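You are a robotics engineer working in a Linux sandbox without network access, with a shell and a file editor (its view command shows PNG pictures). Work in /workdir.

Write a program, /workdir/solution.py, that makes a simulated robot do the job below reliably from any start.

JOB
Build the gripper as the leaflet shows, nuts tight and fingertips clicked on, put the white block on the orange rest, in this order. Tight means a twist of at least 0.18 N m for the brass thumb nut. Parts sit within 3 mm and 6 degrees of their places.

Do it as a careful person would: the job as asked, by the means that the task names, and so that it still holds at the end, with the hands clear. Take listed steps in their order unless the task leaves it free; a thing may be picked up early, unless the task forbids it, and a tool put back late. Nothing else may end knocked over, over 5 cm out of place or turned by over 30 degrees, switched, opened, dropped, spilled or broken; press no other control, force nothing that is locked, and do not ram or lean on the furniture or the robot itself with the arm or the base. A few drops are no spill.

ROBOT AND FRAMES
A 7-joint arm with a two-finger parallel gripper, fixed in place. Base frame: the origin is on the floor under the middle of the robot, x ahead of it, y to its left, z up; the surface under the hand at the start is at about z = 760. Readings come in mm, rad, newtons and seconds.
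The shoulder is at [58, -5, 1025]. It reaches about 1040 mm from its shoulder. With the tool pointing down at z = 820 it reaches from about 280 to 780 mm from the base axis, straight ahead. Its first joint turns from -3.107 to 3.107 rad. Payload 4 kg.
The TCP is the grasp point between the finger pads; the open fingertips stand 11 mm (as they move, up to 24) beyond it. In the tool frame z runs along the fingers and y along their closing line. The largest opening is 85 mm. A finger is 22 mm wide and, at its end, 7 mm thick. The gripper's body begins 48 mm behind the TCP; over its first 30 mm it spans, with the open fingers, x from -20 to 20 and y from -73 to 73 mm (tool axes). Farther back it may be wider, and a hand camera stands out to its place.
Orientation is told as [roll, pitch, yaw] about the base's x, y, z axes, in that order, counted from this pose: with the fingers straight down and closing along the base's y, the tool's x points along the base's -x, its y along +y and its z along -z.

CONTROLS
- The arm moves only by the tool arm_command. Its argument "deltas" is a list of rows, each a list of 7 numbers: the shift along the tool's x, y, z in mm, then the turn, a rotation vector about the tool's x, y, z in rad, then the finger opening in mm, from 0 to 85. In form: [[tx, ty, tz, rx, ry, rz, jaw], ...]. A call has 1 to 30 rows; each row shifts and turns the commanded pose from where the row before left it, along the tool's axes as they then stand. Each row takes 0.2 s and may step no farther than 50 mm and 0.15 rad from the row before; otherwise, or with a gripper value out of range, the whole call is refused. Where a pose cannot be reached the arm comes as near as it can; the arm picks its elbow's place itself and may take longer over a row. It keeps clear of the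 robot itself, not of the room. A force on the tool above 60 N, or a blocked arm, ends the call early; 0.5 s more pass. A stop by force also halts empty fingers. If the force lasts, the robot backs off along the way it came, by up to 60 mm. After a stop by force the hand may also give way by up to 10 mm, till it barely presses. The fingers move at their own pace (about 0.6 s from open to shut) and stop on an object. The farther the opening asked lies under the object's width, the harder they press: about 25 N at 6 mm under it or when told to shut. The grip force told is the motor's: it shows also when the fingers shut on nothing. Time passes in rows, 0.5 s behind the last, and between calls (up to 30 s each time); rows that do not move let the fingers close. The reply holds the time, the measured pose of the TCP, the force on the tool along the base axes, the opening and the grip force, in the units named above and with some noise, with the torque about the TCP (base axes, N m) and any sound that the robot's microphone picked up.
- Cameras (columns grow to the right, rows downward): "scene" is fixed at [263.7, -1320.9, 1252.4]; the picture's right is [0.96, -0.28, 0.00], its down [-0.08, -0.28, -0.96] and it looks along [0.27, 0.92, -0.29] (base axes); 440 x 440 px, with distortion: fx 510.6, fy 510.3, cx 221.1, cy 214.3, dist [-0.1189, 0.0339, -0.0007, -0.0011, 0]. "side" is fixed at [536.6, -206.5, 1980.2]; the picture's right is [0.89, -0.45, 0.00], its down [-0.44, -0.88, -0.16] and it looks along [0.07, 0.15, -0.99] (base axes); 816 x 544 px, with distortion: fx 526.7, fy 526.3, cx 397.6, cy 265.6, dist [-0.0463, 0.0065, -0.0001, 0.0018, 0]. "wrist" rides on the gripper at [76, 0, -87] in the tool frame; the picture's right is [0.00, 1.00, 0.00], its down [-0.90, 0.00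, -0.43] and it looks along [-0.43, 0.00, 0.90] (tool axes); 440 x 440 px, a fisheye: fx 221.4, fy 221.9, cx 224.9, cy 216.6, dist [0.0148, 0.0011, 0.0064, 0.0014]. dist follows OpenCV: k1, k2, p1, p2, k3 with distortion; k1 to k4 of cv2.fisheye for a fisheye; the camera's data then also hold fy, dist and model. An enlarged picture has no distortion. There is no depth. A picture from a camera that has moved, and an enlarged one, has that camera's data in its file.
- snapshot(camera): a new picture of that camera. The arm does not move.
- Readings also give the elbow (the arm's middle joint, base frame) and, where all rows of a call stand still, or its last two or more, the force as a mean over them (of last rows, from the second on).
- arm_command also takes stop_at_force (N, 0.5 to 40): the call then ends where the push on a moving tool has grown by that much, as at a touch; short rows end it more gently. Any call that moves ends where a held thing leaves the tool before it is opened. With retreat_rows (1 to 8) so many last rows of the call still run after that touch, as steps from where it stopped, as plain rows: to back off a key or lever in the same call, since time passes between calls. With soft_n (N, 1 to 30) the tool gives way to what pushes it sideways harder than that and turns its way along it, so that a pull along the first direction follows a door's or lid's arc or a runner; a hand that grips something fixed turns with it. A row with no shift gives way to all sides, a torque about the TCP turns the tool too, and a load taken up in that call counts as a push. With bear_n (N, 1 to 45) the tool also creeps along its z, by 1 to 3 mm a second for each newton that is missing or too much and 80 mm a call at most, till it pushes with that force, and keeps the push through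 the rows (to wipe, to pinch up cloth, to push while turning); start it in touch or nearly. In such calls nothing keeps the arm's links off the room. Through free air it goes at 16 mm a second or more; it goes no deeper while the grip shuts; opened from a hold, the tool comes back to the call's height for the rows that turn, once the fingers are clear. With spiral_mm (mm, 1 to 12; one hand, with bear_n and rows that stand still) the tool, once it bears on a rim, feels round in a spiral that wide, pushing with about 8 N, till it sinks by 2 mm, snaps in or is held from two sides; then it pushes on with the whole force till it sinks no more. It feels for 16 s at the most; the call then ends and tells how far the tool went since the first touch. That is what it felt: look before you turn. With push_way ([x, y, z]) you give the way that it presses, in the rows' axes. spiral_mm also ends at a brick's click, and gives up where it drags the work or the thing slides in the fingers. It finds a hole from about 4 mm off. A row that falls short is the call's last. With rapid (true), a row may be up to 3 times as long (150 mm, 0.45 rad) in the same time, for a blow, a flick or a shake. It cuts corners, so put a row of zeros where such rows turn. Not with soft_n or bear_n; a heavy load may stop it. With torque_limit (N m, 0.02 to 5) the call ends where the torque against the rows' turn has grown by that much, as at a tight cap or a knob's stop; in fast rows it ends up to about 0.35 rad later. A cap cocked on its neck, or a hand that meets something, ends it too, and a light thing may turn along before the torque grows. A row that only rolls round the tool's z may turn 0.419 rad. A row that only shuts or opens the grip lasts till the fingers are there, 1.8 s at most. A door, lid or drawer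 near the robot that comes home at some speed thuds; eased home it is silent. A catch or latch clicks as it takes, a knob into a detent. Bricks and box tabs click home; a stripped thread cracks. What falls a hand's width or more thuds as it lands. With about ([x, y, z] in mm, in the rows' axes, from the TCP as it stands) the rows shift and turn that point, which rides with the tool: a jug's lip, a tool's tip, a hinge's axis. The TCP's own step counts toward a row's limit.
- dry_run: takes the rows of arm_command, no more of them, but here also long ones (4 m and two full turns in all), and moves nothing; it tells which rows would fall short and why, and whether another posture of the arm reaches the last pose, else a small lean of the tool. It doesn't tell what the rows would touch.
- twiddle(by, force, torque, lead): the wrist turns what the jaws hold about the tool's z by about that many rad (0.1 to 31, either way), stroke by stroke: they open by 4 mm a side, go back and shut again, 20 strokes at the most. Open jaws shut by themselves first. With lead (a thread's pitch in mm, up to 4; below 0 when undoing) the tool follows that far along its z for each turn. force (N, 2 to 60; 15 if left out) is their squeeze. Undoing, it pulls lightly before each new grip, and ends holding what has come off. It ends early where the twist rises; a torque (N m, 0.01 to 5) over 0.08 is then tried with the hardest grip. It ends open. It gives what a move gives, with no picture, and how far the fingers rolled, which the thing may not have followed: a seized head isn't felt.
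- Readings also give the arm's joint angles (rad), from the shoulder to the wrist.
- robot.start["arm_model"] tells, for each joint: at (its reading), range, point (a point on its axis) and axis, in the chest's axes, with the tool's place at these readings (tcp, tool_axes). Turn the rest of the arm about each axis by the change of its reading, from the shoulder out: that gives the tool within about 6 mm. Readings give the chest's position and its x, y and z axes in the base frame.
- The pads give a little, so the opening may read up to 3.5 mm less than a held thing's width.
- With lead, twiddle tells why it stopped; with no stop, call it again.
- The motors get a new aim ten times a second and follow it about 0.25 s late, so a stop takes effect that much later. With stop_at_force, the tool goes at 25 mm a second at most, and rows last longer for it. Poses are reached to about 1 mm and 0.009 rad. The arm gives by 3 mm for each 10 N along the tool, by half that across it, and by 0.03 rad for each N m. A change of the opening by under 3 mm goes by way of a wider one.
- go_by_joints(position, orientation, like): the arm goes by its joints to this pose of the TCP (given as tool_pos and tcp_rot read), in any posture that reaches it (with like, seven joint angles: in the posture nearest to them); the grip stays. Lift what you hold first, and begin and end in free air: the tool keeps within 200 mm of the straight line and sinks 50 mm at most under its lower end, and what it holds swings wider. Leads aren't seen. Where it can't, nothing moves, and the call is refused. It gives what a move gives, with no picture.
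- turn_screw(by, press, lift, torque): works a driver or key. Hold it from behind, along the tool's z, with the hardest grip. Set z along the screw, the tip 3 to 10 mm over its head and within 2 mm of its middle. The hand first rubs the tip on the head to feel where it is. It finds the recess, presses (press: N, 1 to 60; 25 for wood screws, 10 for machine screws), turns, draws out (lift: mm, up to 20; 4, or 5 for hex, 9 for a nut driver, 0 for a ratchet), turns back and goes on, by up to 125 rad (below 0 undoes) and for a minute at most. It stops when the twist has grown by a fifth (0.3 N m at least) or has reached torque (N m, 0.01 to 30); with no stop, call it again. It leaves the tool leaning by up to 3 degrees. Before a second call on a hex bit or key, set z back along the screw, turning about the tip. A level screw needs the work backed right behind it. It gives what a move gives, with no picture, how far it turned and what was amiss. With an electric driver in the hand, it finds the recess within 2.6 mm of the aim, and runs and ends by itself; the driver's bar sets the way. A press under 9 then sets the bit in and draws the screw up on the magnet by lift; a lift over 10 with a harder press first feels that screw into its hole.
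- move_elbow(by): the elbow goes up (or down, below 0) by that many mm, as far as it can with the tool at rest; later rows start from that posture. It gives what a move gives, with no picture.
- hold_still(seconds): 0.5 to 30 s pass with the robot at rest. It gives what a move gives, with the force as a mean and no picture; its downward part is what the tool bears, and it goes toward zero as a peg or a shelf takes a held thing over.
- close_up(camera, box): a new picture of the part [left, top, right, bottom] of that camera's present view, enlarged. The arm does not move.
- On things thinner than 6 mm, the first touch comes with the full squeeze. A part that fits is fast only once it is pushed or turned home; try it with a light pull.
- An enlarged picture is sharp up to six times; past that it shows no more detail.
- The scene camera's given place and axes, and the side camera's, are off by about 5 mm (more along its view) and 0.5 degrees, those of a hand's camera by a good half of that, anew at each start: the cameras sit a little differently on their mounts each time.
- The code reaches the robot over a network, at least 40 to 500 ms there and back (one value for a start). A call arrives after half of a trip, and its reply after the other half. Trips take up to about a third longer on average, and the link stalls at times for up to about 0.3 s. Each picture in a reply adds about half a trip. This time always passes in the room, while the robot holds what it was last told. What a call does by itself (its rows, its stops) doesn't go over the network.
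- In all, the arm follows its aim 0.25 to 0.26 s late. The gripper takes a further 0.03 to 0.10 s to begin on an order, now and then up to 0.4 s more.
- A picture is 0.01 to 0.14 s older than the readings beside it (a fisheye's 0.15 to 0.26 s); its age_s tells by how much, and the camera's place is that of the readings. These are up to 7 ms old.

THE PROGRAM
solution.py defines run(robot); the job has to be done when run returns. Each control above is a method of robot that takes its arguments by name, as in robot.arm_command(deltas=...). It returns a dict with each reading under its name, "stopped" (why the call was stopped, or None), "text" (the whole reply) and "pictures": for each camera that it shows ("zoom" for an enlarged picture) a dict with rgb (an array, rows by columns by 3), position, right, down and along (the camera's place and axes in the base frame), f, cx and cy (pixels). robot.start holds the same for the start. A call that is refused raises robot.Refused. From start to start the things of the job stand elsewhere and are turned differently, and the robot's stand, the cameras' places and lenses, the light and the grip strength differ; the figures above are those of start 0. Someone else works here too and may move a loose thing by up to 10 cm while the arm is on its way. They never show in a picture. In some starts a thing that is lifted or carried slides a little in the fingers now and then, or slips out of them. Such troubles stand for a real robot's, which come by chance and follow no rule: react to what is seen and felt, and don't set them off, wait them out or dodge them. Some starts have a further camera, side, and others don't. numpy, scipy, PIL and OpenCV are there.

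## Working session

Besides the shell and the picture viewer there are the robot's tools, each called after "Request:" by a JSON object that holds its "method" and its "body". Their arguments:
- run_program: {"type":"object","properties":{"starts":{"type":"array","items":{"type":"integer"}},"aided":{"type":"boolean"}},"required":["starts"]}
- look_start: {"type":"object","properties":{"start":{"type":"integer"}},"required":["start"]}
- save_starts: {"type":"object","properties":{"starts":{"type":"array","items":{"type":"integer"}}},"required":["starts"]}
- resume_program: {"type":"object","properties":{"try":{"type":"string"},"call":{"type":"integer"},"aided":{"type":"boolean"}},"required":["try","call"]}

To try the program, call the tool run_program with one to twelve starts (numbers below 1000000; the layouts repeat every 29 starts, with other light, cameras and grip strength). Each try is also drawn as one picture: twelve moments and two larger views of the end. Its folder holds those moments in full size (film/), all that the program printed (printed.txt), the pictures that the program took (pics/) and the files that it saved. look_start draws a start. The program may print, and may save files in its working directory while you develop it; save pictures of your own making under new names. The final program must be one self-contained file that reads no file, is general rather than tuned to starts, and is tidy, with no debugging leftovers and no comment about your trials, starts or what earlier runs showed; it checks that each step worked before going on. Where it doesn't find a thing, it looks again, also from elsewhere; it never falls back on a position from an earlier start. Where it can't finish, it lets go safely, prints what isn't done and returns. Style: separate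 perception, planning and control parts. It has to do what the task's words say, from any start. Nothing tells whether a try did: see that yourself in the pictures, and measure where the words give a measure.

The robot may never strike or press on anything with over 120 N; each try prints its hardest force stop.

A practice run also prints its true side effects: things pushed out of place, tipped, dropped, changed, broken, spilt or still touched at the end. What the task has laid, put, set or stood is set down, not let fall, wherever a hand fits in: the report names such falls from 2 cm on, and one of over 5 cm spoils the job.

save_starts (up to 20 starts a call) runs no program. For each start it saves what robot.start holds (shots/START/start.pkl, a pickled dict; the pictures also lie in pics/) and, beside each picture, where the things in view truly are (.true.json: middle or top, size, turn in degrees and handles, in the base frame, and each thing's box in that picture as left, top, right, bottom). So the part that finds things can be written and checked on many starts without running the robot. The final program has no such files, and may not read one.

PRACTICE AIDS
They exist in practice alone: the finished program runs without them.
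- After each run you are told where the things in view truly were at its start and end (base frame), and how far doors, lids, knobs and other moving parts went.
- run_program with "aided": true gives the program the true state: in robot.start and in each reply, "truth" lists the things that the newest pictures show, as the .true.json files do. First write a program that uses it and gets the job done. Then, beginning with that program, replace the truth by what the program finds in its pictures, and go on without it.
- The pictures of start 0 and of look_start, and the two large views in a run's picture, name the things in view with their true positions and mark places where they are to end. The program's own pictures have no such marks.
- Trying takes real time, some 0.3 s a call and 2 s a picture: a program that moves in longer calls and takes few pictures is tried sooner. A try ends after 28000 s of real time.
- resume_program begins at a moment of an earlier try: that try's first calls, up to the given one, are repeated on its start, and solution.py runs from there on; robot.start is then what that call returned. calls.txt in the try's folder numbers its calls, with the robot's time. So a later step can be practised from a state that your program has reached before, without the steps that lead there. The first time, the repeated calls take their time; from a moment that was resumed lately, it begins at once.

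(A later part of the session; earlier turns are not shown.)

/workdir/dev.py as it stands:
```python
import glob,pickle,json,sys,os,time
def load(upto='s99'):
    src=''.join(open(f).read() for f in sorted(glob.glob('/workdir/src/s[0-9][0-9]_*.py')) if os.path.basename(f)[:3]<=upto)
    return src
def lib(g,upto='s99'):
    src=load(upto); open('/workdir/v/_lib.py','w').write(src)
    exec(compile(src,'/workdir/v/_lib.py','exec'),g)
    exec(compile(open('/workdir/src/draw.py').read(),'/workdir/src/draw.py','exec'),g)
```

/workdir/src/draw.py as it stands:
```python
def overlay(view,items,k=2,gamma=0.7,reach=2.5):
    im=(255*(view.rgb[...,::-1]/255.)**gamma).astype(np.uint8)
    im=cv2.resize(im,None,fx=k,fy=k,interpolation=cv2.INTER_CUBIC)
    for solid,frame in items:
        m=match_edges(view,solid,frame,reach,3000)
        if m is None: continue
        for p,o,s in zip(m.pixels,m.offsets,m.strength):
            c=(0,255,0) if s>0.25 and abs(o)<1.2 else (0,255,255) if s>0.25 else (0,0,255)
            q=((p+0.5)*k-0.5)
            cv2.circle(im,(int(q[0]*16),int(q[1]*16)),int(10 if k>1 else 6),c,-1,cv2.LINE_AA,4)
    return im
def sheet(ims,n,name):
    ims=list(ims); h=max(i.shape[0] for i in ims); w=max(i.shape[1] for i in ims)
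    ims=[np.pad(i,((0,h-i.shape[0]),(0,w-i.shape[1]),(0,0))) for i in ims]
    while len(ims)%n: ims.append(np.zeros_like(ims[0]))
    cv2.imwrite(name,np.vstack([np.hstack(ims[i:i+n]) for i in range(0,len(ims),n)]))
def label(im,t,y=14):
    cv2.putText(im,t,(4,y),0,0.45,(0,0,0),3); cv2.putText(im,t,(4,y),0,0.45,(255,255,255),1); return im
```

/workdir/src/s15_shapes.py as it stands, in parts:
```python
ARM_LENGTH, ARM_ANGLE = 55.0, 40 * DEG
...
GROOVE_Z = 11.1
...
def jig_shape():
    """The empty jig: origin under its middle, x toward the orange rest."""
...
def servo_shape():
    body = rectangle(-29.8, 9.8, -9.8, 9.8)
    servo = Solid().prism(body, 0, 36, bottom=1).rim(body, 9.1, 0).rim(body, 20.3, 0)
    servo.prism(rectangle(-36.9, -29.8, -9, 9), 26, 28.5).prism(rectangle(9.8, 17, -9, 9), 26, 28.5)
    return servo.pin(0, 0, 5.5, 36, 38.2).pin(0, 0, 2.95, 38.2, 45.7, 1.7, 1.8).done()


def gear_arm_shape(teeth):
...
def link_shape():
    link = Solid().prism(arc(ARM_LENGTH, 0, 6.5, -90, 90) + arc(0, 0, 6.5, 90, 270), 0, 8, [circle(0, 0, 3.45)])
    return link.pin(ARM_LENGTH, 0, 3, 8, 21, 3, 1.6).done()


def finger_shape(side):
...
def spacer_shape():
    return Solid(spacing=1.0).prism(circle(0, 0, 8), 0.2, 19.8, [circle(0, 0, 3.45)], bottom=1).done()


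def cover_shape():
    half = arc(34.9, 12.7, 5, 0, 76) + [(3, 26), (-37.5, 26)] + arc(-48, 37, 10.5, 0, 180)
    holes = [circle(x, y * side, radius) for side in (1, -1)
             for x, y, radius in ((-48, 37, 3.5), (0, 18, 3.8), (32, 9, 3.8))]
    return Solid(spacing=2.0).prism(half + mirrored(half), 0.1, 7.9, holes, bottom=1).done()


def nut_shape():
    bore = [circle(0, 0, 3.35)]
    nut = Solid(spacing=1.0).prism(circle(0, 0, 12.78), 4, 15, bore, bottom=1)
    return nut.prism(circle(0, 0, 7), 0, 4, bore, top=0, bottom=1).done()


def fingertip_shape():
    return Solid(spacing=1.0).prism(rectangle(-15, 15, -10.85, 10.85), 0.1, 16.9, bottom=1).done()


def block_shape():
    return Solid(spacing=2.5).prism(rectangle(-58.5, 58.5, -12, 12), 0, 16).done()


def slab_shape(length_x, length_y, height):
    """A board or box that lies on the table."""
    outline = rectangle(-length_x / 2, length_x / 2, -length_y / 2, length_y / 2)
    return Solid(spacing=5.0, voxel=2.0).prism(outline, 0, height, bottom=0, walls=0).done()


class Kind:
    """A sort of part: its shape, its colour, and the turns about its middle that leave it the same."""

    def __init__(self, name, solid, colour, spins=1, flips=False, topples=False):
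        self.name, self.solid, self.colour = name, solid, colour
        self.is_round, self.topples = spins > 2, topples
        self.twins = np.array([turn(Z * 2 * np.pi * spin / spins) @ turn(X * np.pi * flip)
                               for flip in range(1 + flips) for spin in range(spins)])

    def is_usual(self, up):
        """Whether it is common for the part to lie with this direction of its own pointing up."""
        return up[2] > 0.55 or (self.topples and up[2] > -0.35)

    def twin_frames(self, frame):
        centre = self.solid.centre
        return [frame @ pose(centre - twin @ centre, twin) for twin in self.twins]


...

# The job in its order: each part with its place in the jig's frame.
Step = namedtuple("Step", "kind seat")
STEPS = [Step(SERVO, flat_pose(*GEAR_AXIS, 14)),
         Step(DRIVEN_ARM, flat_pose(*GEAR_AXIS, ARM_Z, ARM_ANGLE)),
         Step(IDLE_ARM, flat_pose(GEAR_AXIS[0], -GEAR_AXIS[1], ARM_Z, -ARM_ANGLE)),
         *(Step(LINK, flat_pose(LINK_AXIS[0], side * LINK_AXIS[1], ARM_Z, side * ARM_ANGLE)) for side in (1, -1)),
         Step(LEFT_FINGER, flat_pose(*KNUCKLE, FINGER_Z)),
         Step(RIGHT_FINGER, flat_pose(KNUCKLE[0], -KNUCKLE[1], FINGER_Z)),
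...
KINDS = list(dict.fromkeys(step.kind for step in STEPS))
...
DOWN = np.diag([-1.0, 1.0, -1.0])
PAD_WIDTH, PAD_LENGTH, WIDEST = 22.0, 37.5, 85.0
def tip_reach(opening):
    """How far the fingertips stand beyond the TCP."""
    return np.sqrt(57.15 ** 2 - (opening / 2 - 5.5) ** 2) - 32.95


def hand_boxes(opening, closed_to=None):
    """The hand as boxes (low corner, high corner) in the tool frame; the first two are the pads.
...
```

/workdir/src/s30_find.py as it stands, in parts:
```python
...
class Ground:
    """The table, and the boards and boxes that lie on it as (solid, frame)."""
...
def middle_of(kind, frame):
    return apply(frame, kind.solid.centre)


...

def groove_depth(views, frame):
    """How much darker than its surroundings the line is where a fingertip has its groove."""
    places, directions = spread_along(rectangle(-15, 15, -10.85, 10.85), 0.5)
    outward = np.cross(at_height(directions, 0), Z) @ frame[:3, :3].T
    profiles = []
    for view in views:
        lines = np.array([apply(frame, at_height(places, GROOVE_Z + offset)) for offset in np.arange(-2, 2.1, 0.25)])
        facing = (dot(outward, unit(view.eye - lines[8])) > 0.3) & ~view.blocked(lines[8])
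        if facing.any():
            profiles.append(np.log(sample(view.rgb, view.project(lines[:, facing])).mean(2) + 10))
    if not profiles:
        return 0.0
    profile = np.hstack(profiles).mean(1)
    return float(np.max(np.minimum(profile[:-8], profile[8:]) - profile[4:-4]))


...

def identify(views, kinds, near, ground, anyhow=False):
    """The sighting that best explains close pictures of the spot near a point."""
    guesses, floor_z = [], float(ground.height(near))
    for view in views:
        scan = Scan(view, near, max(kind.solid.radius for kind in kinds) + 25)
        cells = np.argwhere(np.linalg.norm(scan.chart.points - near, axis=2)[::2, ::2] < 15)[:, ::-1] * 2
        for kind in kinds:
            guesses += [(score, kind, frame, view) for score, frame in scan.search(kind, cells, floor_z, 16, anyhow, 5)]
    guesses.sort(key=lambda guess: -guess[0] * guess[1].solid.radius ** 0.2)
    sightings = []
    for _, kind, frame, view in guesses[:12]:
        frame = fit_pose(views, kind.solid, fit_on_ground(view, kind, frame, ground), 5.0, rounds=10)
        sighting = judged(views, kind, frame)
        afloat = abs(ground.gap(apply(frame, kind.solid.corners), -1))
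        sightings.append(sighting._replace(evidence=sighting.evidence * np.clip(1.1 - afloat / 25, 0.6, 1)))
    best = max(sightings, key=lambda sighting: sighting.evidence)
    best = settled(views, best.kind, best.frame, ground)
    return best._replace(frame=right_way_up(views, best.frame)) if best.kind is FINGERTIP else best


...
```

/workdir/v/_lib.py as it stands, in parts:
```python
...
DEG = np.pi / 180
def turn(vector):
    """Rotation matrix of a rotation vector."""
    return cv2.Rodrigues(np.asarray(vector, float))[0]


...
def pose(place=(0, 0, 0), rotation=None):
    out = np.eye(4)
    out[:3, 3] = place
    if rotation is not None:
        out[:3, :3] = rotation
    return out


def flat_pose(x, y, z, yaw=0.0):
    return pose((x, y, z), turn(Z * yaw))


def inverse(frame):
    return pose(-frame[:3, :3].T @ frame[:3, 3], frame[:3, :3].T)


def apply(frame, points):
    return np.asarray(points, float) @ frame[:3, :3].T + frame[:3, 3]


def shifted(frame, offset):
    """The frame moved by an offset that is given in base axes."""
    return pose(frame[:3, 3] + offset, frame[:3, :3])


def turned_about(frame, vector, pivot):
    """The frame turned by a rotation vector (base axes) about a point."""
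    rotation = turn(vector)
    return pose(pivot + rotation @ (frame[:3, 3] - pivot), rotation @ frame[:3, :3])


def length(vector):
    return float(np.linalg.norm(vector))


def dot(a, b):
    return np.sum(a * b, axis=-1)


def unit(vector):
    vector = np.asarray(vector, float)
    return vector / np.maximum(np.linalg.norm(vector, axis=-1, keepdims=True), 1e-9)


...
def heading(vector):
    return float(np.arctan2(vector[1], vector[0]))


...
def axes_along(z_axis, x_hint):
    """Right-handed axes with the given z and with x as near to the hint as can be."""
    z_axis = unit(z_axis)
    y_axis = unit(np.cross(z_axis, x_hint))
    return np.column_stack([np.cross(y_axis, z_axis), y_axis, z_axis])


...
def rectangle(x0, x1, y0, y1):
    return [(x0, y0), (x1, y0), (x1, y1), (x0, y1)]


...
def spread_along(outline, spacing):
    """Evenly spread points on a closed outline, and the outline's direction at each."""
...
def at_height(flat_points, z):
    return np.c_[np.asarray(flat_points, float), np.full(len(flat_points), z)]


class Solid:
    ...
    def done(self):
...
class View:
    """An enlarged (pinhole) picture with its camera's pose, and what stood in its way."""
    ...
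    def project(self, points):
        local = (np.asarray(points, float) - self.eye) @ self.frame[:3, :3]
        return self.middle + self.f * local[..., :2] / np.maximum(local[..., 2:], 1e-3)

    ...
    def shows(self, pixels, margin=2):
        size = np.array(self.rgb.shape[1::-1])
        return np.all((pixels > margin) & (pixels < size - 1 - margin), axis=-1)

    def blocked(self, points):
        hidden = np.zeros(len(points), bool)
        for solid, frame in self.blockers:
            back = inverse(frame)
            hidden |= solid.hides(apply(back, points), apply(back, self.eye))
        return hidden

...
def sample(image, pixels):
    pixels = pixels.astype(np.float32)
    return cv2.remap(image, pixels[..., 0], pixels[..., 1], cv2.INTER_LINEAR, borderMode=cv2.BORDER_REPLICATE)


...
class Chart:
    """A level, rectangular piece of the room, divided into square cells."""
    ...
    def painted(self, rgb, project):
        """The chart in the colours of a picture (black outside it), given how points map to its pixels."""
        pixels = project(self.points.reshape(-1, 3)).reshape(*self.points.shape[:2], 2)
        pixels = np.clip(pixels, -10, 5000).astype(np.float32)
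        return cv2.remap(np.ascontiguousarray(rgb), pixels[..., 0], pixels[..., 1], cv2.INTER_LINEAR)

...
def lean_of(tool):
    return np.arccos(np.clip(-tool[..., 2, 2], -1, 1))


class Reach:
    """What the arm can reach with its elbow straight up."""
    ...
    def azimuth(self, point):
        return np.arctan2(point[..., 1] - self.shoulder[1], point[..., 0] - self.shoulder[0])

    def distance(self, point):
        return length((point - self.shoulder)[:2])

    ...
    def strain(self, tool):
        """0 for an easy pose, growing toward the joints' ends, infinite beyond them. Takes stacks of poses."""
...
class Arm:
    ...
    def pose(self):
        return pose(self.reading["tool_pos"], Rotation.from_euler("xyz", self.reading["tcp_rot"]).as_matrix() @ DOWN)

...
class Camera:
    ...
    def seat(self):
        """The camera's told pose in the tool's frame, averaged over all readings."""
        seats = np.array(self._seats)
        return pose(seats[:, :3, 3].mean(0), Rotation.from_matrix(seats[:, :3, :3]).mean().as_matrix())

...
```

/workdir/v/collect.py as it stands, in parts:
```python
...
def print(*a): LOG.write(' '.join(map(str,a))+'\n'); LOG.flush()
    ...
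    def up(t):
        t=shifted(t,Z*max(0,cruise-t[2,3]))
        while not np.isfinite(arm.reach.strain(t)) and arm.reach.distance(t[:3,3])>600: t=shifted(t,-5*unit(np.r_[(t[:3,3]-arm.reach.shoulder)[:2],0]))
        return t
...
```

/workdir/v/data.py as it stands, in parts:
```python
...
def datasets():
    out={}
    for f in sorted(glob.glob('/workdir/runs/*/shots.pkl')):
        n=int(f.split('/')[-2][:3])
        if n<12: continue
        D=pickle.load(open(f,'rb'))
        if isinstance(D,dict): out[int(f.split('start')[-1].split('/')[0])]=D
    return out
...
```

```bash
cd /workdir; python - <<'EOF'
p='src/s30_find.py'; s=open(p).read()
a=s.index("def groove_depth"); b=s.index("def identify")
s=s[:a]+'''def line_darkness(views, frame, line, normals, across):
    """How much darker a line on a part is than what lies a step across it, or None where it does not show."""
    profiles = []
    lines = apply(frame, line + np.linspace(-2, 2, 17)[:, None, None] * across)
    for view in views:
        facing = (dot(normals @ frame[:3, :3].T, unit(view.eye - lines[8])) > 0.25) & ~view.blocked(lines[8])
        if facing.any():
            profiles.append(np.log(sample(view.rgb, view.project(lines[:, facing])).mean(2) + 10))
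    if not profiles:
        return None
    profile = np.hstack(profiles).mean(1)
    return float(np.max(np.minimum(profile[:-8], profile[8:]) - profile[4:-4]))


def right_way_up(views, frame):
    """A fingertip's outline is the same upside down, but it has a slot below and a groove near its top."""
    places, directions = spread_along(rectangle(-15, 15, -10.85, 10.85), 0.5)

    def likelihood(option):
        groove = line_darkness(views, option, at_height(places, GROOVE_Z), np.cross(at_height(directions, 0), Z), Z)
        slot = line_darkness(views, option, np.linspace(-5 * X, 5 * X, 20), -Z, 4.5 * Y)
        return (groove or 0.0) + (0.0 if slot is None else min(slot, 0.3) - 0.12)

    return max(frame, turned_about(frame, frame[:3, 0] * np.pi, middle_of(FINGERTIP, frame)), key=likelihood)


'''+s[b:]
open(p,'w').write(s)
p='src/s15_shapes.py'; s=open(p).read()
a=s.index("class Kind:"); b=s.index("# The job in its order")
s=s[:a]+'''# Two opposite faces by which a part can be held. The frame lies midway between them, with y along
# the closing line; the faces reach half_x and half_z from there.
Pinch = namedtuple("Pinch", "frame width half_x half_z cost", defaults=[0.0])
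LENGTHWISE, FLATWISE = turn(Z * np.pi / 2), turn(X * np.pi / 2)


class Kind:
    """A sort of part: its shape and colour, how it can be held, and the turns that leave it the same."""

    def __init__(self, name, solid, colour, pinches, spins=1, flips=False, topples=False, rights_itself=0.0):
        self.name, self.solid, self.colour, self.pinches = name, solid, colour, pinches
        self.is_round, self.topples, self.rights_itself = spins > 2, topples, rights_itself
        self.twins = np.array([turn(Z * 2 * np.pi * spin / spins) @ turn(X * np.pi * flip)
                               for flip in range(1 + flips) for spin in range(spins)])

    def is_usual(self, up):
        """Whether it is common for the part to lie with this direction of its own pointing up."""
        return up[2] > 0.55 or (self.topples and up[2] > -0.35)

    def twin_frames(self, frame):
        centre = self.solid.centre
        if self.is_round and abs(frame[2, 2]) < 0.999:
            frame = pose(frame[:3, 3], axes_along(frame[:3, 2], Z))
        return np.array([frame @ pose(centre - twin @ centre, twin) for twin in self.twins])


def gear_arm(name, teeth):
    return Kind(name, gear_arm_shape(teeth), "grey",
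                [Pinch(pose((35, 0, 4)), 13, 20, 4), Pinch(pose((30, 0, 4), FLATWISE), 8, 20, 6.5, 0.5)],
                rights_itself=40 * DEG)


def finger(name, side):
    bends = np.array([(0, 0, 3.9), (31.6, -8.9 * side, 3.9), (65.7, -24.35 * side, 3.9), (97.7, -24.35 * side, 3.9)])
    pinches = [Pinch(flat_pose(*(start + end) / 2, heading(end - start)), 15, length(end - start) / 2, 3.9, cost)
               for start, end, cost in zip(bends, bends[1:], (0.0, 0.3, 1.0))]
    return Kind(name, finger_shape(side), "grey", pinches, rights_itself=40 * DEG)


JIG, MAT = jig_shape(), slab_shape(270, 210, 10)
SERVO = Kind("servo", servo_shape(), "dark",
             [Pinch(pose((-10, 0, 18)), 19.6, 19.8, 18), Pinch(pose((-10, 0, 13), LENGTHWISE), 39.6, 9.8, 13, 0.2),
              Pinch(pose((-10, 0, 27.2), LENGTHWISE), 53.9, 9, 1.3, 0.6)], topples=True)
DRIVEN_ARM = gear_arm("gear arm with seven teeth", range(170, 291, 20))
IDLE_ARM = gear_arm("gear arm with six teeth", range(80, 181, 20))
LINK = Kind("link", link_shape(), "grey",
            [Pinch(pose((27.5, 0, 4)), 13, 27.5, 4), Pinch(pose((27.5, 0, 4), LENGTHWISE), 68, 2.5, 4, 0.8)],
            topples=True, rights_itself=38 * DEG)
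LEFT_FINGER, RIGHT_FINGER = finger("left finger", 1), finger("right finger", -1)
SPACER = Kind("spacer", spacer_shape(), "white", [Pinch(pose((0, 0, 10)), 16, 2.5, 9.8)],
              spins=24, flips=True, topples=True, rights_itself=12 * DEG)
COVER = Kind("cover", cover_shape(), "red", [Pinch(pose((-17, 0, 4)), 52, 20, 3.9)], flips=True)
NUT = Kind("thumb nut", nut_shape(), "brass", [Pinch(pose((0, 0, 9.5)), 25.5, 3.5, 5.5)],
           spins=24, topples=True, rights_itself=12 * DEG)
FINGERTIP = Kind("fingertip", fingertip_shape(), "blue",
                 [Pinch(pose((0, 0, 8.5)), 21.7, 15, 8.4), Pinch(pose((0, 0, 8.5), LENGTHWISE), 30, 10.8, 8.4, 0.1)],
                 spins=2, topples=True, rights_itself=25 * DEG)
BLOCK = Kind("white block", block_shape(), "white", [Pinch(pose((0, 0, 8)), 24, 58, 8)], spins=2, flips=True)

'''+s[b:]
open(p,'w').write(s)
EOF
cat > src/s55_grasp.py <<'EOF'


# ======================================================================================
# Planning: grasps
# ======================================================================================

# The tool's pose in a part's frame, the part's width between the pads, and how poor a hold it is.
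Grip = namedtuple("Grip", "tool width cost")
# One end of a carry: where the part is, and how wide the hand opens there.
Station = namedtuple("Station", "cost frame opening")
Carry = namedtuple("Carry", "cost grip start end")


def shortfall(value, least, wanted):
    """0 at or above what is wanted, 1 at the least that will do, infinite below that."""
    return np.where(value < least, np.inf, np.clip((wanted - value) / (wanted - least), 0, 1) ** 2)


def box_distances(points, boxes):
    """For each box, how near the points come to it (below 0: inside)."""
    if not len(points):
        return np.full(len(boxes), np.inf)
    outside = np.maximum(boxes[:, 0] - points[:, None], points[:, None] - boxes[:, 1])
    return (np.linalg.norm(np.maximum(outside, 0), axis=2) + np.minimum(outside.max(2), 0)).min(0)


def box_lattice(boxes):
    shares = np.array(list(itertools.product(np.linspace(0, 1, 5), (0, 1), np.linspace(0, 1, 3))))
    return boxes[:, None, 0] + shares * (boxes[:, None, 1] - boxes[:, None, 0])


def way_out(tool):
    """The direction between the pads that points most nearly up."""
    return unit(Z - tool[2, 1] * tool[:3, 1])


@lru_cache(maxsize=None)
def grips_on(kind):
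    """The ways to hold a part, as stacks: tool poses in the part's frame, widths and costs."""
    tools, widths, costs = [], [], []
    for pinch in kind.pinches:
        shares = (np.arange(12) + 0.5) / 6 - 1
        patch = np.array([(u * pinch.half_x, 0, w * pinch.half_z) for u in shares for w in shares])
        full = min(1.0, 9 / pinch.half_x) * min(1.0, 4.5 / pinch.half_z)
        steepest = 135 if kind.topples else 45
        for pitch, flip in itertools.product(np.arange(-steepest, steepest + 1, 7.5) * DEG, range(2 - kind.is_round)):
            rotation = turn(Y * pitch) @ turn(Z * np.pi * flip) @ DOWN
            on_pad = patch @ rotation
            sideways = np.arange(3, on_pad[:, 0].max() + 9, 3)
            offsets = np.array(list(itertools.product(np.r_[0, sideways, -sideways],
                                                      on_pad[:, 2].min() + np.arange(3, 24, 1.0))))
            covered = np.mean(np.clip(PAD_WIDTH / 2 - 0.5 - np.abs(on_pad[:, 0] - offsets[:, :1]), 0, 1)
                              * np.clip(offsets[:, 1:] - 0.5 - on_pad[:, 2], 0, 1), axis=1) / full
            for (across, depth), share in zip(offsets[covered > 0.3], covered[covered > 0.3]):
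                tool = pinch.frame @ pose(rotation @ (across, 0, depth - tip_reach(pinch.width)), rotation)
                off_middle = abs(apply(inverse(tool), kind.solid.centre)[0])
                tools.append(tool)
                widths.append(pinch.width)
                costs.append(pinch.cost + 3 * max(0.0, 1 - share) ** 2 + 0.02 * abs(across) * (pinch.half_x < 20)
                             + 0.008 * off_middle + 0.004 * depth)
    return np.array(tools), np.array(widths), np.array(costs)


def fits_in_hand(kind, grip):
    """Whether nothing but the pads touches the part."""
    room = box_distances(apply(inverse(grip.tool), kind.solid.skin), hand_boxes(grip.width + 1.6))
    return room[:4].min() > 0.25 and room[4:].min() > 1.5


class Planner:
    """Plans how to take a part up and set it down among the things that stand in the way."""

    def __init__(self, reach, ground, things):
        self.reach, self.ground = reach, ground
        self.points = np.vstack([apply(frame, solid.skin) for solid, frame in things])
        self.points = self.points[self.points[:, 2] > ground.table_z + 2.5]
        self.tree = cKDTree(self.points[:, :2])

    def crowding(self, tool, boxes, points):
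        """0 where the hand has room enough, infinite where it would touch something."""
        lattice = apply(tool, box_lattice(boxes))
        gaps = (lattice[..., 2] - self.ground.height(lattice, 1.5)).min(1)
        cost = 0.6 * shortfall(gaps[:4].min(), 0.8, 2.2) + shortfall(gaps[4:].min(), 3, 12)
        if np.isfinite(cost):
            local = apply(inverse(tool), points[points[:, 2] > lattice[..., 2].min() - 4])
            room = box_distances(local[(local[:, 2] < -8) | (np.abs(local[:, 0]) < 16)], boxes)
            cost += shortfall(room[:4].min(), 0.7, 3.0) + shortfall(room[4:].min(), 2.5, 10)
        return float(cost)

    def station(self, kind, frame, grip, gaps):
        """The cost of the open hand's way to or from a part, with the best of the gaps a side between pad and part."""
        tool = frame @ grip.tool
        points = np.vstack([self.points[self.tree.query_ball_point(tool[:2, 3], 170)], apply(frame, kind.solid.skin)])
        best = Station(np.inf, frame, WIDEST)
        for number, gap in enumerate(gaps):
            opening, cost = min(grip.width + 2 * gap, WIDEST), 0.0
            for height in (0, 6, 14, 28):
                boxes = hand_boxes(opening, grip.width if height == 0 else None)
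                cost = max(cost, self.crowding(shifted(tool, height * way_out(tool)), boxes, points) + 0.15 * number)
                if cost >= best.cost:
                    break
            else:
                best = Station(cost, frame, opening)
            if best.cost < 0.15 * (number + 1) + 0.3:
                break
        return best

    def _bounds(self, frames, tools, widths, lean_cost):
        """For each grip and frame, the costs that are quick to tell: reach, lean and room under the pads."""
        bounds = np.full((len(tools), len(frames)), np.inf)
        for number, frame in enumerate(frames):
            chosen = np.flatnonzero(tools[:, :3, 2] @ frame[2, :3] < -np.cos(58 * DEG))
            placed, half = frame @ tools[chosen], widths[chosen, None] / 2 + 9
            corners = np.stack(np.broadcast_arrays(np.array([-11, 11, -11, 11]), half * [-1, -1, 1, 1],
                                                   tip_reach(widths[chosen, None])), axis=-1)
            corners = corners @ placed[:, :3, :3].transpose(0, 2, 1) + placed[:, None, :3, 3]
            gap = (corners[..., 2] - self.ground.height(corners)).min(1)
            free = gap > 0.8
            bounds[chosen[free], number] = self.reach.strain(placed[free]) + lean_cost * lean_of(placed[free])
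        return bounds

    def best_station(self, kind, frames, bounds, grip, gaps, limit):
        best = Station(limit, None, None)
        for number in np.argsort(bounds)[:8]:
            if bounds[number] >= best.cost:
                break
            station = self.station(kind, frames[number], grip, gaps)
            if station.cost + bounds[number] < best.cost:
                best = station._replace(cost=station.cost + bounds[number])
        return best if best.frame is not None else None

    def carry(self, kind, frame, goals, goal_costs, lean_cost, grip_costs=0.0, limit=9.0):
        """The best way to bring a part to one of the goal frames, or None."""
        tools, widths, costs = grips_on(kind)
        starts = kind.twin_frames(frame)
        at_start = self._bounds(starts, tools, widths, 0.6)
        costs = costs + grip_costs
        usable = np.flatnonzero(costs + at_start.min(1) < limit)
        tools, widths, costs, at_start = tools[usable], widths[usable], costs[usable], at_start[usable]
        at_end = self._bounds(goals, tools, widths, lean_cost) + goal_costs
        least = costs + at_start.min(1) + at_end.min(1)
        best = None
        for count, number in enumerate(np.argsort(least)):
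            if least[number] + (0.1 + count / 400) * (best is not None) >= limit or count > 4000:
                break
            grip = Grip(tools[number], widths[number], costs[number])
            if not fits_in_hand(kind, grip):
                continue
            spare = limit - grip.cost
            end = self.best_station(kind, goals, at_end[number], grip, (3.5, 2.2), spare - at_start[number].min())
            start = end and self.best_station(kind, starts, at_start[number], grip, (5.5, 3.5, 2.2), spare - end.cost)
            if start:
                limit = grip.cost + start.cost + end.cost
                best = Carry(limit, grip, start, end)
        return best

    def free_spots(self, near):
        """A few places on the mats with much room round them, easy to reach and not far from a point."""
        spots = np.vstack([apply(frame, at_height(list(itertools.product(range(-60, 61, 15), range(-40, 41, 10))),
                                                  solid.high[2])) for solid, frame in self.ground.slabs if solid is MAT])
        room = np.minimum(self.tree.query(spots[:, :2])[0], 75)
        radius = np.linalg.norm((spots - self.reach.shoulder)[:, :2], axis=1)
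        costs = (75 - room) / 15 + np.maximum(np.abs(radius - 500) - 90, 0) / 50 + np.linalg.norm(spots - near, axis=1) / 700
        chosen = []
        for number in np.argsort(costs):
            if len(chosen) < 2 and all(length(spots[number] - spot) > 60 for spot, _ in chosen):
                chosen.append((spots[number], costs[number] - costs.min()))
        return chosen

    def resting_places(self, kind, near, upright):
        """Frames, with their costs, in which a part can be let go on a mat to lie upright, or else on its side."""
        rocks = [0.0] + [sign * kind.rights_itself for sign in (1, -1) if kind.rights_itself]
        tilts = [(rock, 1.2 * abs(rock)) for rock in rocks] if upright else [(np.pi / 2, 0.0), (-np.pi / 2, 0.0)]
        frames, costs = [], []
        for (spot, spot_cost), (tilt, tilt_cost) in itertools.product(self.free_spots(near), tilts):
            for yaw in np.arange(0, 360, 20) * DEG:
                rotation = turn(Z * yaw) @ turn((Y if kind.is_round else X) * tilt)
                corners = (kind.solid.corners - kind.solid.centre) @ rotation.T
                if self.tree.query(spot[:2] + corners[:, :2])[0].min() > 8:
                    frames.append(pose(spot - rotation @ kind.solid.centre - Z * corners[:, 2].min(), rotation))
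                    costs.append(spot_cost + tilt_cost)
        return np.array(frames).reshape(-1, 4, 4), np.array(costs)

    def to_seat(self, kind, frame, seat):
        """The best carry straight to the seat. A nut has to be held on its axis."""
        tools = grips_on(kind)[0]
        askew = (tools[:, 2, 2] > -0.999) | (np.abs(tools[:, 0, 3]) > 0.1)
        seats = kind.twin_frames(seat)
        return self.carry(kind, frame, seats, 0.0, 3.0, np.where(askew & (kind is NUT), np.inf, 0.0), limit=6.0)

    def to_mat(self, kind, frame):
        """The best carry to a place from where the part is easier to take."""
        for upright in (True, False) if frame[2, 2] < -0.3 else (True,):
            goals, costs = self.resting_places(kind, middle_of(kind, frame), upright)
            carry = len(goals) and self.carry(kind, frame, goals, costs, 0.8)
            if carry:
                return carry
        return None
EOF
cat > v/c1.py <<'EOF'
import dev; from dev import *; dev.lib(globals())
np.set_printoptions(precision=1,suppress=True,linewidth=200)
P={}; [P.update(pickle.load(open('v/poses_%s.pkl'%a,'rb'))) for a in 'ab']
KN={k.name:k for k in KINDS}
for s in map(int,sys.argv[1:]):
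    D=P[s]; jig=D['jig']; R=Reach(pickle.load(open('shots/%d/start.pkl'%s,'rb')))
    g=Ground(jig[2,3]); g.slabs=[(MAT,f) for f in D['slabs']]
    loose=[(KN[n],f,t) for n,f,t in D['parts']]; done=[(JIG,jig)]; out=[]; t00=time.time()
    for st in STEPS[:-1]:
        c=[e for e in loose if e[0] is st.kind]
        if c:
            k,f,t=c[0]; loose=[e for e in loose if e is not c[0]]
            if k is FINGERTIP and f[2,2]<-.5: f=turned_about(f,f[:3,0]*np.pi,middle_of(k,f))
            t0=time.time(); pl=Planner(R,g,done+[(e[0].solid,e[1]) for e in loose])
            cy=pl.to_seat(k,f,jig@st.seat); how='seat'
            def show(cy): return 'None' if not cy else '%.1f(g%.1f s%.1f e%.1f) w%.0f o%.0f/%.0f lean %.0f/%.0f'%(cy.cost,cy.grip.cost,cy.start.cost,cy.end.cost,cy.grip.width,cy.start.opening,cy.end.opening,lean_of(cy.start.frame@cy.grip.tool)/DEG,lean_of(cy.end.frame@cy.grip.tool)/DEG)
            if not cy or cy.cost>2.0:
                c2=pl.to_mat(k,f)
                print('  ',s,k.name[-10:],'t%d'%t['tilt'],'r%.0f'%R.distance(f[:3,3]),show(cy),'| mat',show(c2),'%.0fs'%(time.time()-t0))
            else: out.append('%.1f'%cy.cost)
        done.append((st.kind.solid,jig@st.seat))
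    print(s,' '.join(out),'%.0f s'%(time.time()-t00))
EOF
export OMP_NUM_THREADS=1; (timeout 500 ./py v/c1.py 17 1 2  > /tmp/o1 2>&1 &  timeout 500 ./py v/c1.py 7 11 19 > /tmp/o2 2>&1; wait); cat /tmp/o1 /tmp/o2 | cut -c1-200
```

```text
   17  six teeth t0 r700 None | mat None 0s
   17 spacer t90 r460 3.1(g0.1 s0.6 e2.4) w16 o27/23 lean 45/45 | mat 1.2(g0.0 s0.3 e0.9) w16 o27/23 lean 30/48 6s
   17 fingertip t90 r618 None | mat 1.5(g0.1 s0.2 e1.1) w30 o41/37 lean 22/42 1s
17 0.4 0.8 1.1 1.1 0.7 0.7 0.0 0.6 0.0 0.0 0.0 14 s
   1 link t0 r539 2.2(g1.5 s0.7 e0.0) w13 o20/20 lean 0/0 | mat 0.4(g0.2 s0.1 e0.1) w13 o24/20 lean 0/0 2s
1 0.4 0.4 0.4 1.1 0.7 0.8 0.0 0.0 0.6 0.2 0.0 0.0 0.0 6 s
   2 link t0 r687 None | mat 0.7(g0.5 s0.1 e0.1) w13 o24/20 lean 0/0 4s
   2 thumb nut t43 r629 None | mat 0.7(g0.0 s0.2 e0.5) w26 o36/32 lean 15/18 0s
2 0.4 0.4 0.4 1.6 0.9 0.7 0.0 0.2 0.5 0.5 0.0 0.0 9 s
   7 even teeth t22 r732 None | mat None 0s
   7 thumb nut t52 r558 None | mat 0.7(g0.1 s0.3 e0.3) w26 o36/32 lean 30/23 1s
   7 thumb nut t24 r693 None | mat 0.4(g0.1 s0.1 e0.2) w26 o36/32 lean 13/15 0s
7 0.4 0.4 1.2 1.1 0.7 0.8 0.0 0.0 0.5 0.1 0.0 8 s
   11 spacer t90 r646 None | mat None 45s
   11 thumb nut t22 r732 None | mat 0.7(g0.1 s0.3 e0.3) w26 o36/32 lean 11/23 0s
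   11 thumb nut t21 r681 None | mat 0.5(g0.1 s0.2 e0.2) w26 o36/32 lean 11/15 0s
11 1.0 0.4 0.6 1.3 1.5 0.7 0.7 0.2 0.5 0.0 0.9 53 s
   19 servo t90 r525 None | mat 2.1(g0.8 s0.8 e0.5) w54 o65/61 lean 53/38 2s
   19 link t90 r490 None | mat 2.7(g1.0 s0.0 e1.7) w68 o79/75 lean 0/52 2s
19 0.4 0.4 1.1 0.7 0.9 0.0 0.0 0.5 0.0 0.0 0.2 0.0 6 s
```

```bash
cd /workdir; cat > v/c2.py <<'EOF'
import dev; from dev import *; dev.lib(globals())
import json
for s in range(29):
    st=pickle.load(open('shots/%d/start.pkl'%s,'rb')); R=Reach(st); T={}
    for f in glob.glob('shots/%d/pics/*.true.json'%s):
        j=json.load(open(f)); j=j if isinstance(j,list) else j.get('things',list(j.values())[0])
        for t in j: T[(t['name'],tuple(t['centre']))]=t
    o=[]
    for t in T.values():
        c=np.array(t['centre'],float); r=R.distance(c)
        if (r>705 or r<260) and 'block' not in t['name']:
            a=abs((t['yaw']-R.azimuth(c)/DEG+180)%360-180)
            o.append('%s r%.0f a%.0f t%d'%(t['name'].split()[-1],r,a,t['tilt']))
    if o: print(s,len(T),'; '.join(o))
EOF
./py v/c2.py;  export OMP_NUM_THREADS=1; sed -i 's/if not cy or cy.cost>2.0:/if not cy or cy.cost>2.5:/; s/                print(.  .,s,k.name/                if not c2 or c2.cost>2: print("  ",s,k.name/; s/^    print(s,. ..join(out).*//' v/c1.py; (timeout 500 ./py v/c1.py 3 6 8 0 4 5 9  > /tmp/o1 2>&1 &  timeout 500 ./py v/c1.py 10 12 15 24 16 20 22 > /tmp/o2 2>&1; wait); cat /tmp/o1 /tmp/o2 | cut -c1-200
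```

```text
0 16 arm r761 a173 t12; cover r727 a148 t0
3 16 link r745 a103 t0
4 16 servo r706 a20 t0; nut r722 a156 t0
5 16 fingertip r258 a162 t0; nut r228 a137 t0
6 16 servo r784 a55 t90; nut r805 a14 t0
7 16 arm r750 a38 t22
8 16 nut r741 a97 t0
9 16 finger r740 a147 t8; spacer r730 a134 t90; fingertip r801 a64 t28
11 16 nut r734 a110 t22
12 16 arm r255 a19 t0; fingertip r245 a169 t0
13 16 nut r243 a127 t0
14 16 link r726 a37 t0; nut r739 a15 t0
15 16 finger r192 a30 t0; fingertip r227 a28 t0
16 16 finger r256 a96 t0
17 16 arm r708 a62 t0
20 16 arm r733 a110 t0; link r807 a100 t90
22 16 servo r747 a47 t0
23 16 servo r782 a75 t90; arm r804 a56 t0
25 16 spacer r257 a144 t0
26 16 servo r790 a74 t90; nut r769 a116 t24
27 16 servo r738 a133 t0; arm r732 a53 t0
28 16 servo r755 a81 t0; nut r735 a178 t0
   6 servo t90 r771 None | mat None 0s
   6 eft finger t25 r329 2.9(g0.9 s1.1 e0.9) w15 o22/22 lean 27/15 | mat 2.7(g1.4 s0.9 e0.4) w15 o26/22 lean 27/15 1s
   6 ght finger t0 r578 None | mat None 12s
   12 link t0 r468 None | mat 2.8(g1.9 s0.6 e0.3) w68 o79/75 lean 15/15 3s
   15 servo t90 r639 None | mat None 0s
   15 ght finger t0 r145 2.8(g1.7 s0.3 e0.8) w15 o26/22 lean 15/15 | mat 2.2(g1.7 s0.2 e0.3) w15 o26/22 lean 15/15 1s
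   24 even teeth t0 r640 None | mat None 0s
   20 link t90 r802 None | mat None 0s
   22 link t90 r699 None | mat 2.7(g1.0 s0.0 e1.7) w68 o79/75 lean 0/52 0s
```

```bash
cd /workdir; cat > v/c3.py <<'EOF'
import dev; from dev import *; dev.lib(globals())
sys.path.insert(0,'v'); from data import *
DS=datasets(); ims=[]
for s,n,r0 in ((6,'servo',771),(6,'gripper finger',578),(15,'servo',639),(24,'arm',640),(11,'spacer',646),(20,'link',802),(12,'link',468),(7,'arm',732)):
    D=DS[s]; R=Reach(pickle.load(open('shots/%d/start.pkl'%s,'rb')))
    t=min([t for t in D['truth'] if n in t['name']],key=lambda t:abs(R.distance(np.array(t['centre']))-r0)); c=np.array(t['centre'])
    tiles=[View(z,D['mount']) for z in D['shots'] if z['tag']=='tile']
    v=min([v for v in tiles if v.shows(v.project(c),15)],key=lambda v:length((v.eye-c)[:2]))
    ch=Chart(flat_pose(*c[:2],768,R.azimuth(c)-np.pi/2),100,100,0.5)
    ims.append(label(ch.painted(v.rgb,v.project)[::-1,:,::-1].copy(),'%d %s r%.0f t%d (robot below)'%(s,n,R.distance(c),t['tilt'])))
sheet(ims,4,'v/a.png')
EOF
./py v/c3.py
```

```text
(no output)
```

View /workdir/v/a.png

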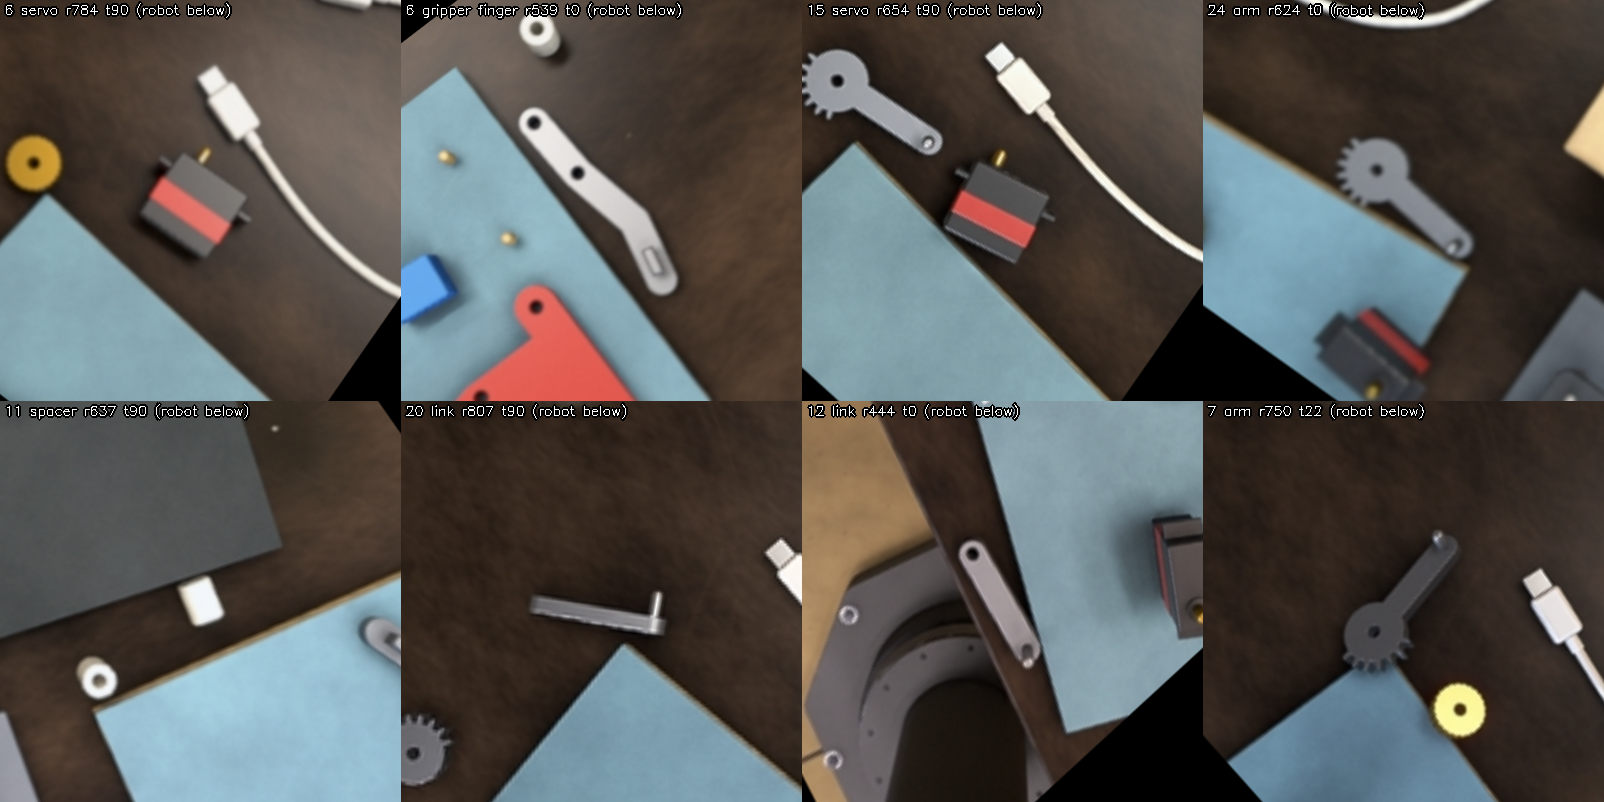

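```bash
cd /workdir; python - <<'EOF'
p='src/s15_shapes.py'; s=open(p).read()
s=s.replace('''def gear_arm(name, teeth):
    return Kind(name, gear_arm_shape(teeth), "grey",
                [Pinch(pose((35, 0, 4)), 13, 20, 4), Pinch(pose((30, 0, 4), FLATWISE), 8, 20, 6.5, 0.5)],
                rights_itself=40 * DEG)
''','''BY_THE_PIN = [Pinch(flat_pose(ARM_LENGTH, 0, 13.5, yaw * DEG), 6, 2.5, 4.5, 1.3) for yaw in range(0, 180, 30)]


def gear_arm(name, teeth):
    pinches = [Pinch(pose((35, 0, 4)), 13, 20, 4), Pinch(pose((30, 0, 4), FLATWISE), 8, 20, 6.5, 0.5)]
    return Kind(name, gear_arm_shape(teeth), "grey", pinches + BY_THE_PIN, rights_itself=40 * DEG)
''')
s=s.replace('''(0.0, 0.3, 1.0))]
''','''(0.0, 0.3, 1.0))]
    tab = (87.85, -24.35 * side, 11.5)
    pinches += [Pinch(pose(tab), 5.6, 7, 3.5, 1.4), Pinch(pose(tab, LENGTHWISE), 14.1, 2.8, 3.5, 1.5)]
''')
s=s.replace("68, 2.5, 4, 0.8)],\n","68, 2.5, 4, 0.8)]\n            + BY_THE_PIN, ").replace("+ BY_THE_PIN,             topples","+ BY_THE_PIN, topples")
s=s.replace('''COVER = Kind("cover", cover_shape(), "red", [Pinch(pose((-17, 0, 4)), 52, 20, 3.9)], flips=True)''','''COVER = Kind("cover", cover_shape(), "red",
             [Pinch(pose((-17, 0, 4)), 52, 20, 3.9)]
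             + [Pinch(pose((-48, side * 34, 4), LENGTHWISE), 21, 6, 3.9, 1.3) for side in (1, -1)], flips=True)''')
s=s.replace('''53.9, 9, 1.3, 0.6)], topples''','''53.9, 9, 1.3, 0.6),
              Pinch(pose((-10, 0, 32.5), LENGTHWISE), 39.6, 9.8, 3.5, 0.4)], topples''')
open(p,'w').write(s)
p='src/s55_grasp.py'; s=open(p).read()
s=s.replace('''            spare = limit - grip.cost
            end = self.best_station(kind, goals, at_end[number], grip, (3.5, 2.2), spare - at_start[number].min())
            start = end and self.best_station(kind, starts, at_start[number], grip, (5.5, 3.5, 2.2), spare - end.cost)
            if start:
''','''            spare = limit - grip.cost
            start = self.best_station(kind, starts, at_start[number], grip, PICK_GAPS, spare - at_end[number].min())
            end = start and self.best_station(kind, goals, at_end[number], grip, RELEASE_GAPS, spare - start.cost)
            if end:
''')
s=s.replace('''Carry = namedtuple("Carry", "cost grip start end")
''','''Carry = namedtuple("Carry", "cost grip start end")
PICK_GAPS, RELEASE_GAPS = (5.5, 3.5, 2.2), (3.5, 2.2)
''')
s=s.replace("for upright in (True, False) if frame[2, 2] < -0.3 else (True,):","for upright in (True, False) if frame[2, 2] < 0.55 else (True,):")
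s=s.replace("steepest = 135 if kind.topples else 45","steepest = 135 if kind.topples and pinch.cost < 1 else 45")
open(p,'w').write(s)
EOF
export OMP_NUM_THREADS=1; (timeout 550 ./py v/c1.py 6 17 7 11  > /tmp/o1 2>&1 &  timeout 550 ./py v/c1.py 12 15 24 20 > /tmp/o2 2>&1; wait); cat /tmp/o1 /tmp/o2 | cut -c1-200
```

```text
   6 eft finger t25 r329 2.9(g0.9 s1.1 e0.9) w15 o22/22 lean 27/15 | mat 2.7(g1.4 s0.9 e0.4) w15 o26/22 lean 27/15 2s
   17  six teeth t0 r700 2.6(g1.7 s0.3 e0.6) w6 o17/13 lean 8/8 | mat 2.3(g1.7 s0.3 e0.3) w6 o17/13 lean 8/8 1s
   7 even teeth t22 r732 4.7(g2.3 s0.6 e1.8) w6 o17/13 lean 20/30 | mat 3.6(g2.2 s0.5 e0.9) w6 o17/13 lean 18/38 2s
   15 ght finger t0 r145 2.9(g1.7 s0.4 e0.8) w15 o26/22 lean 15/15 | mat 2.2(g1.7 s0.2 e0.3) w15 o26/22 lean 15/15 1s
```

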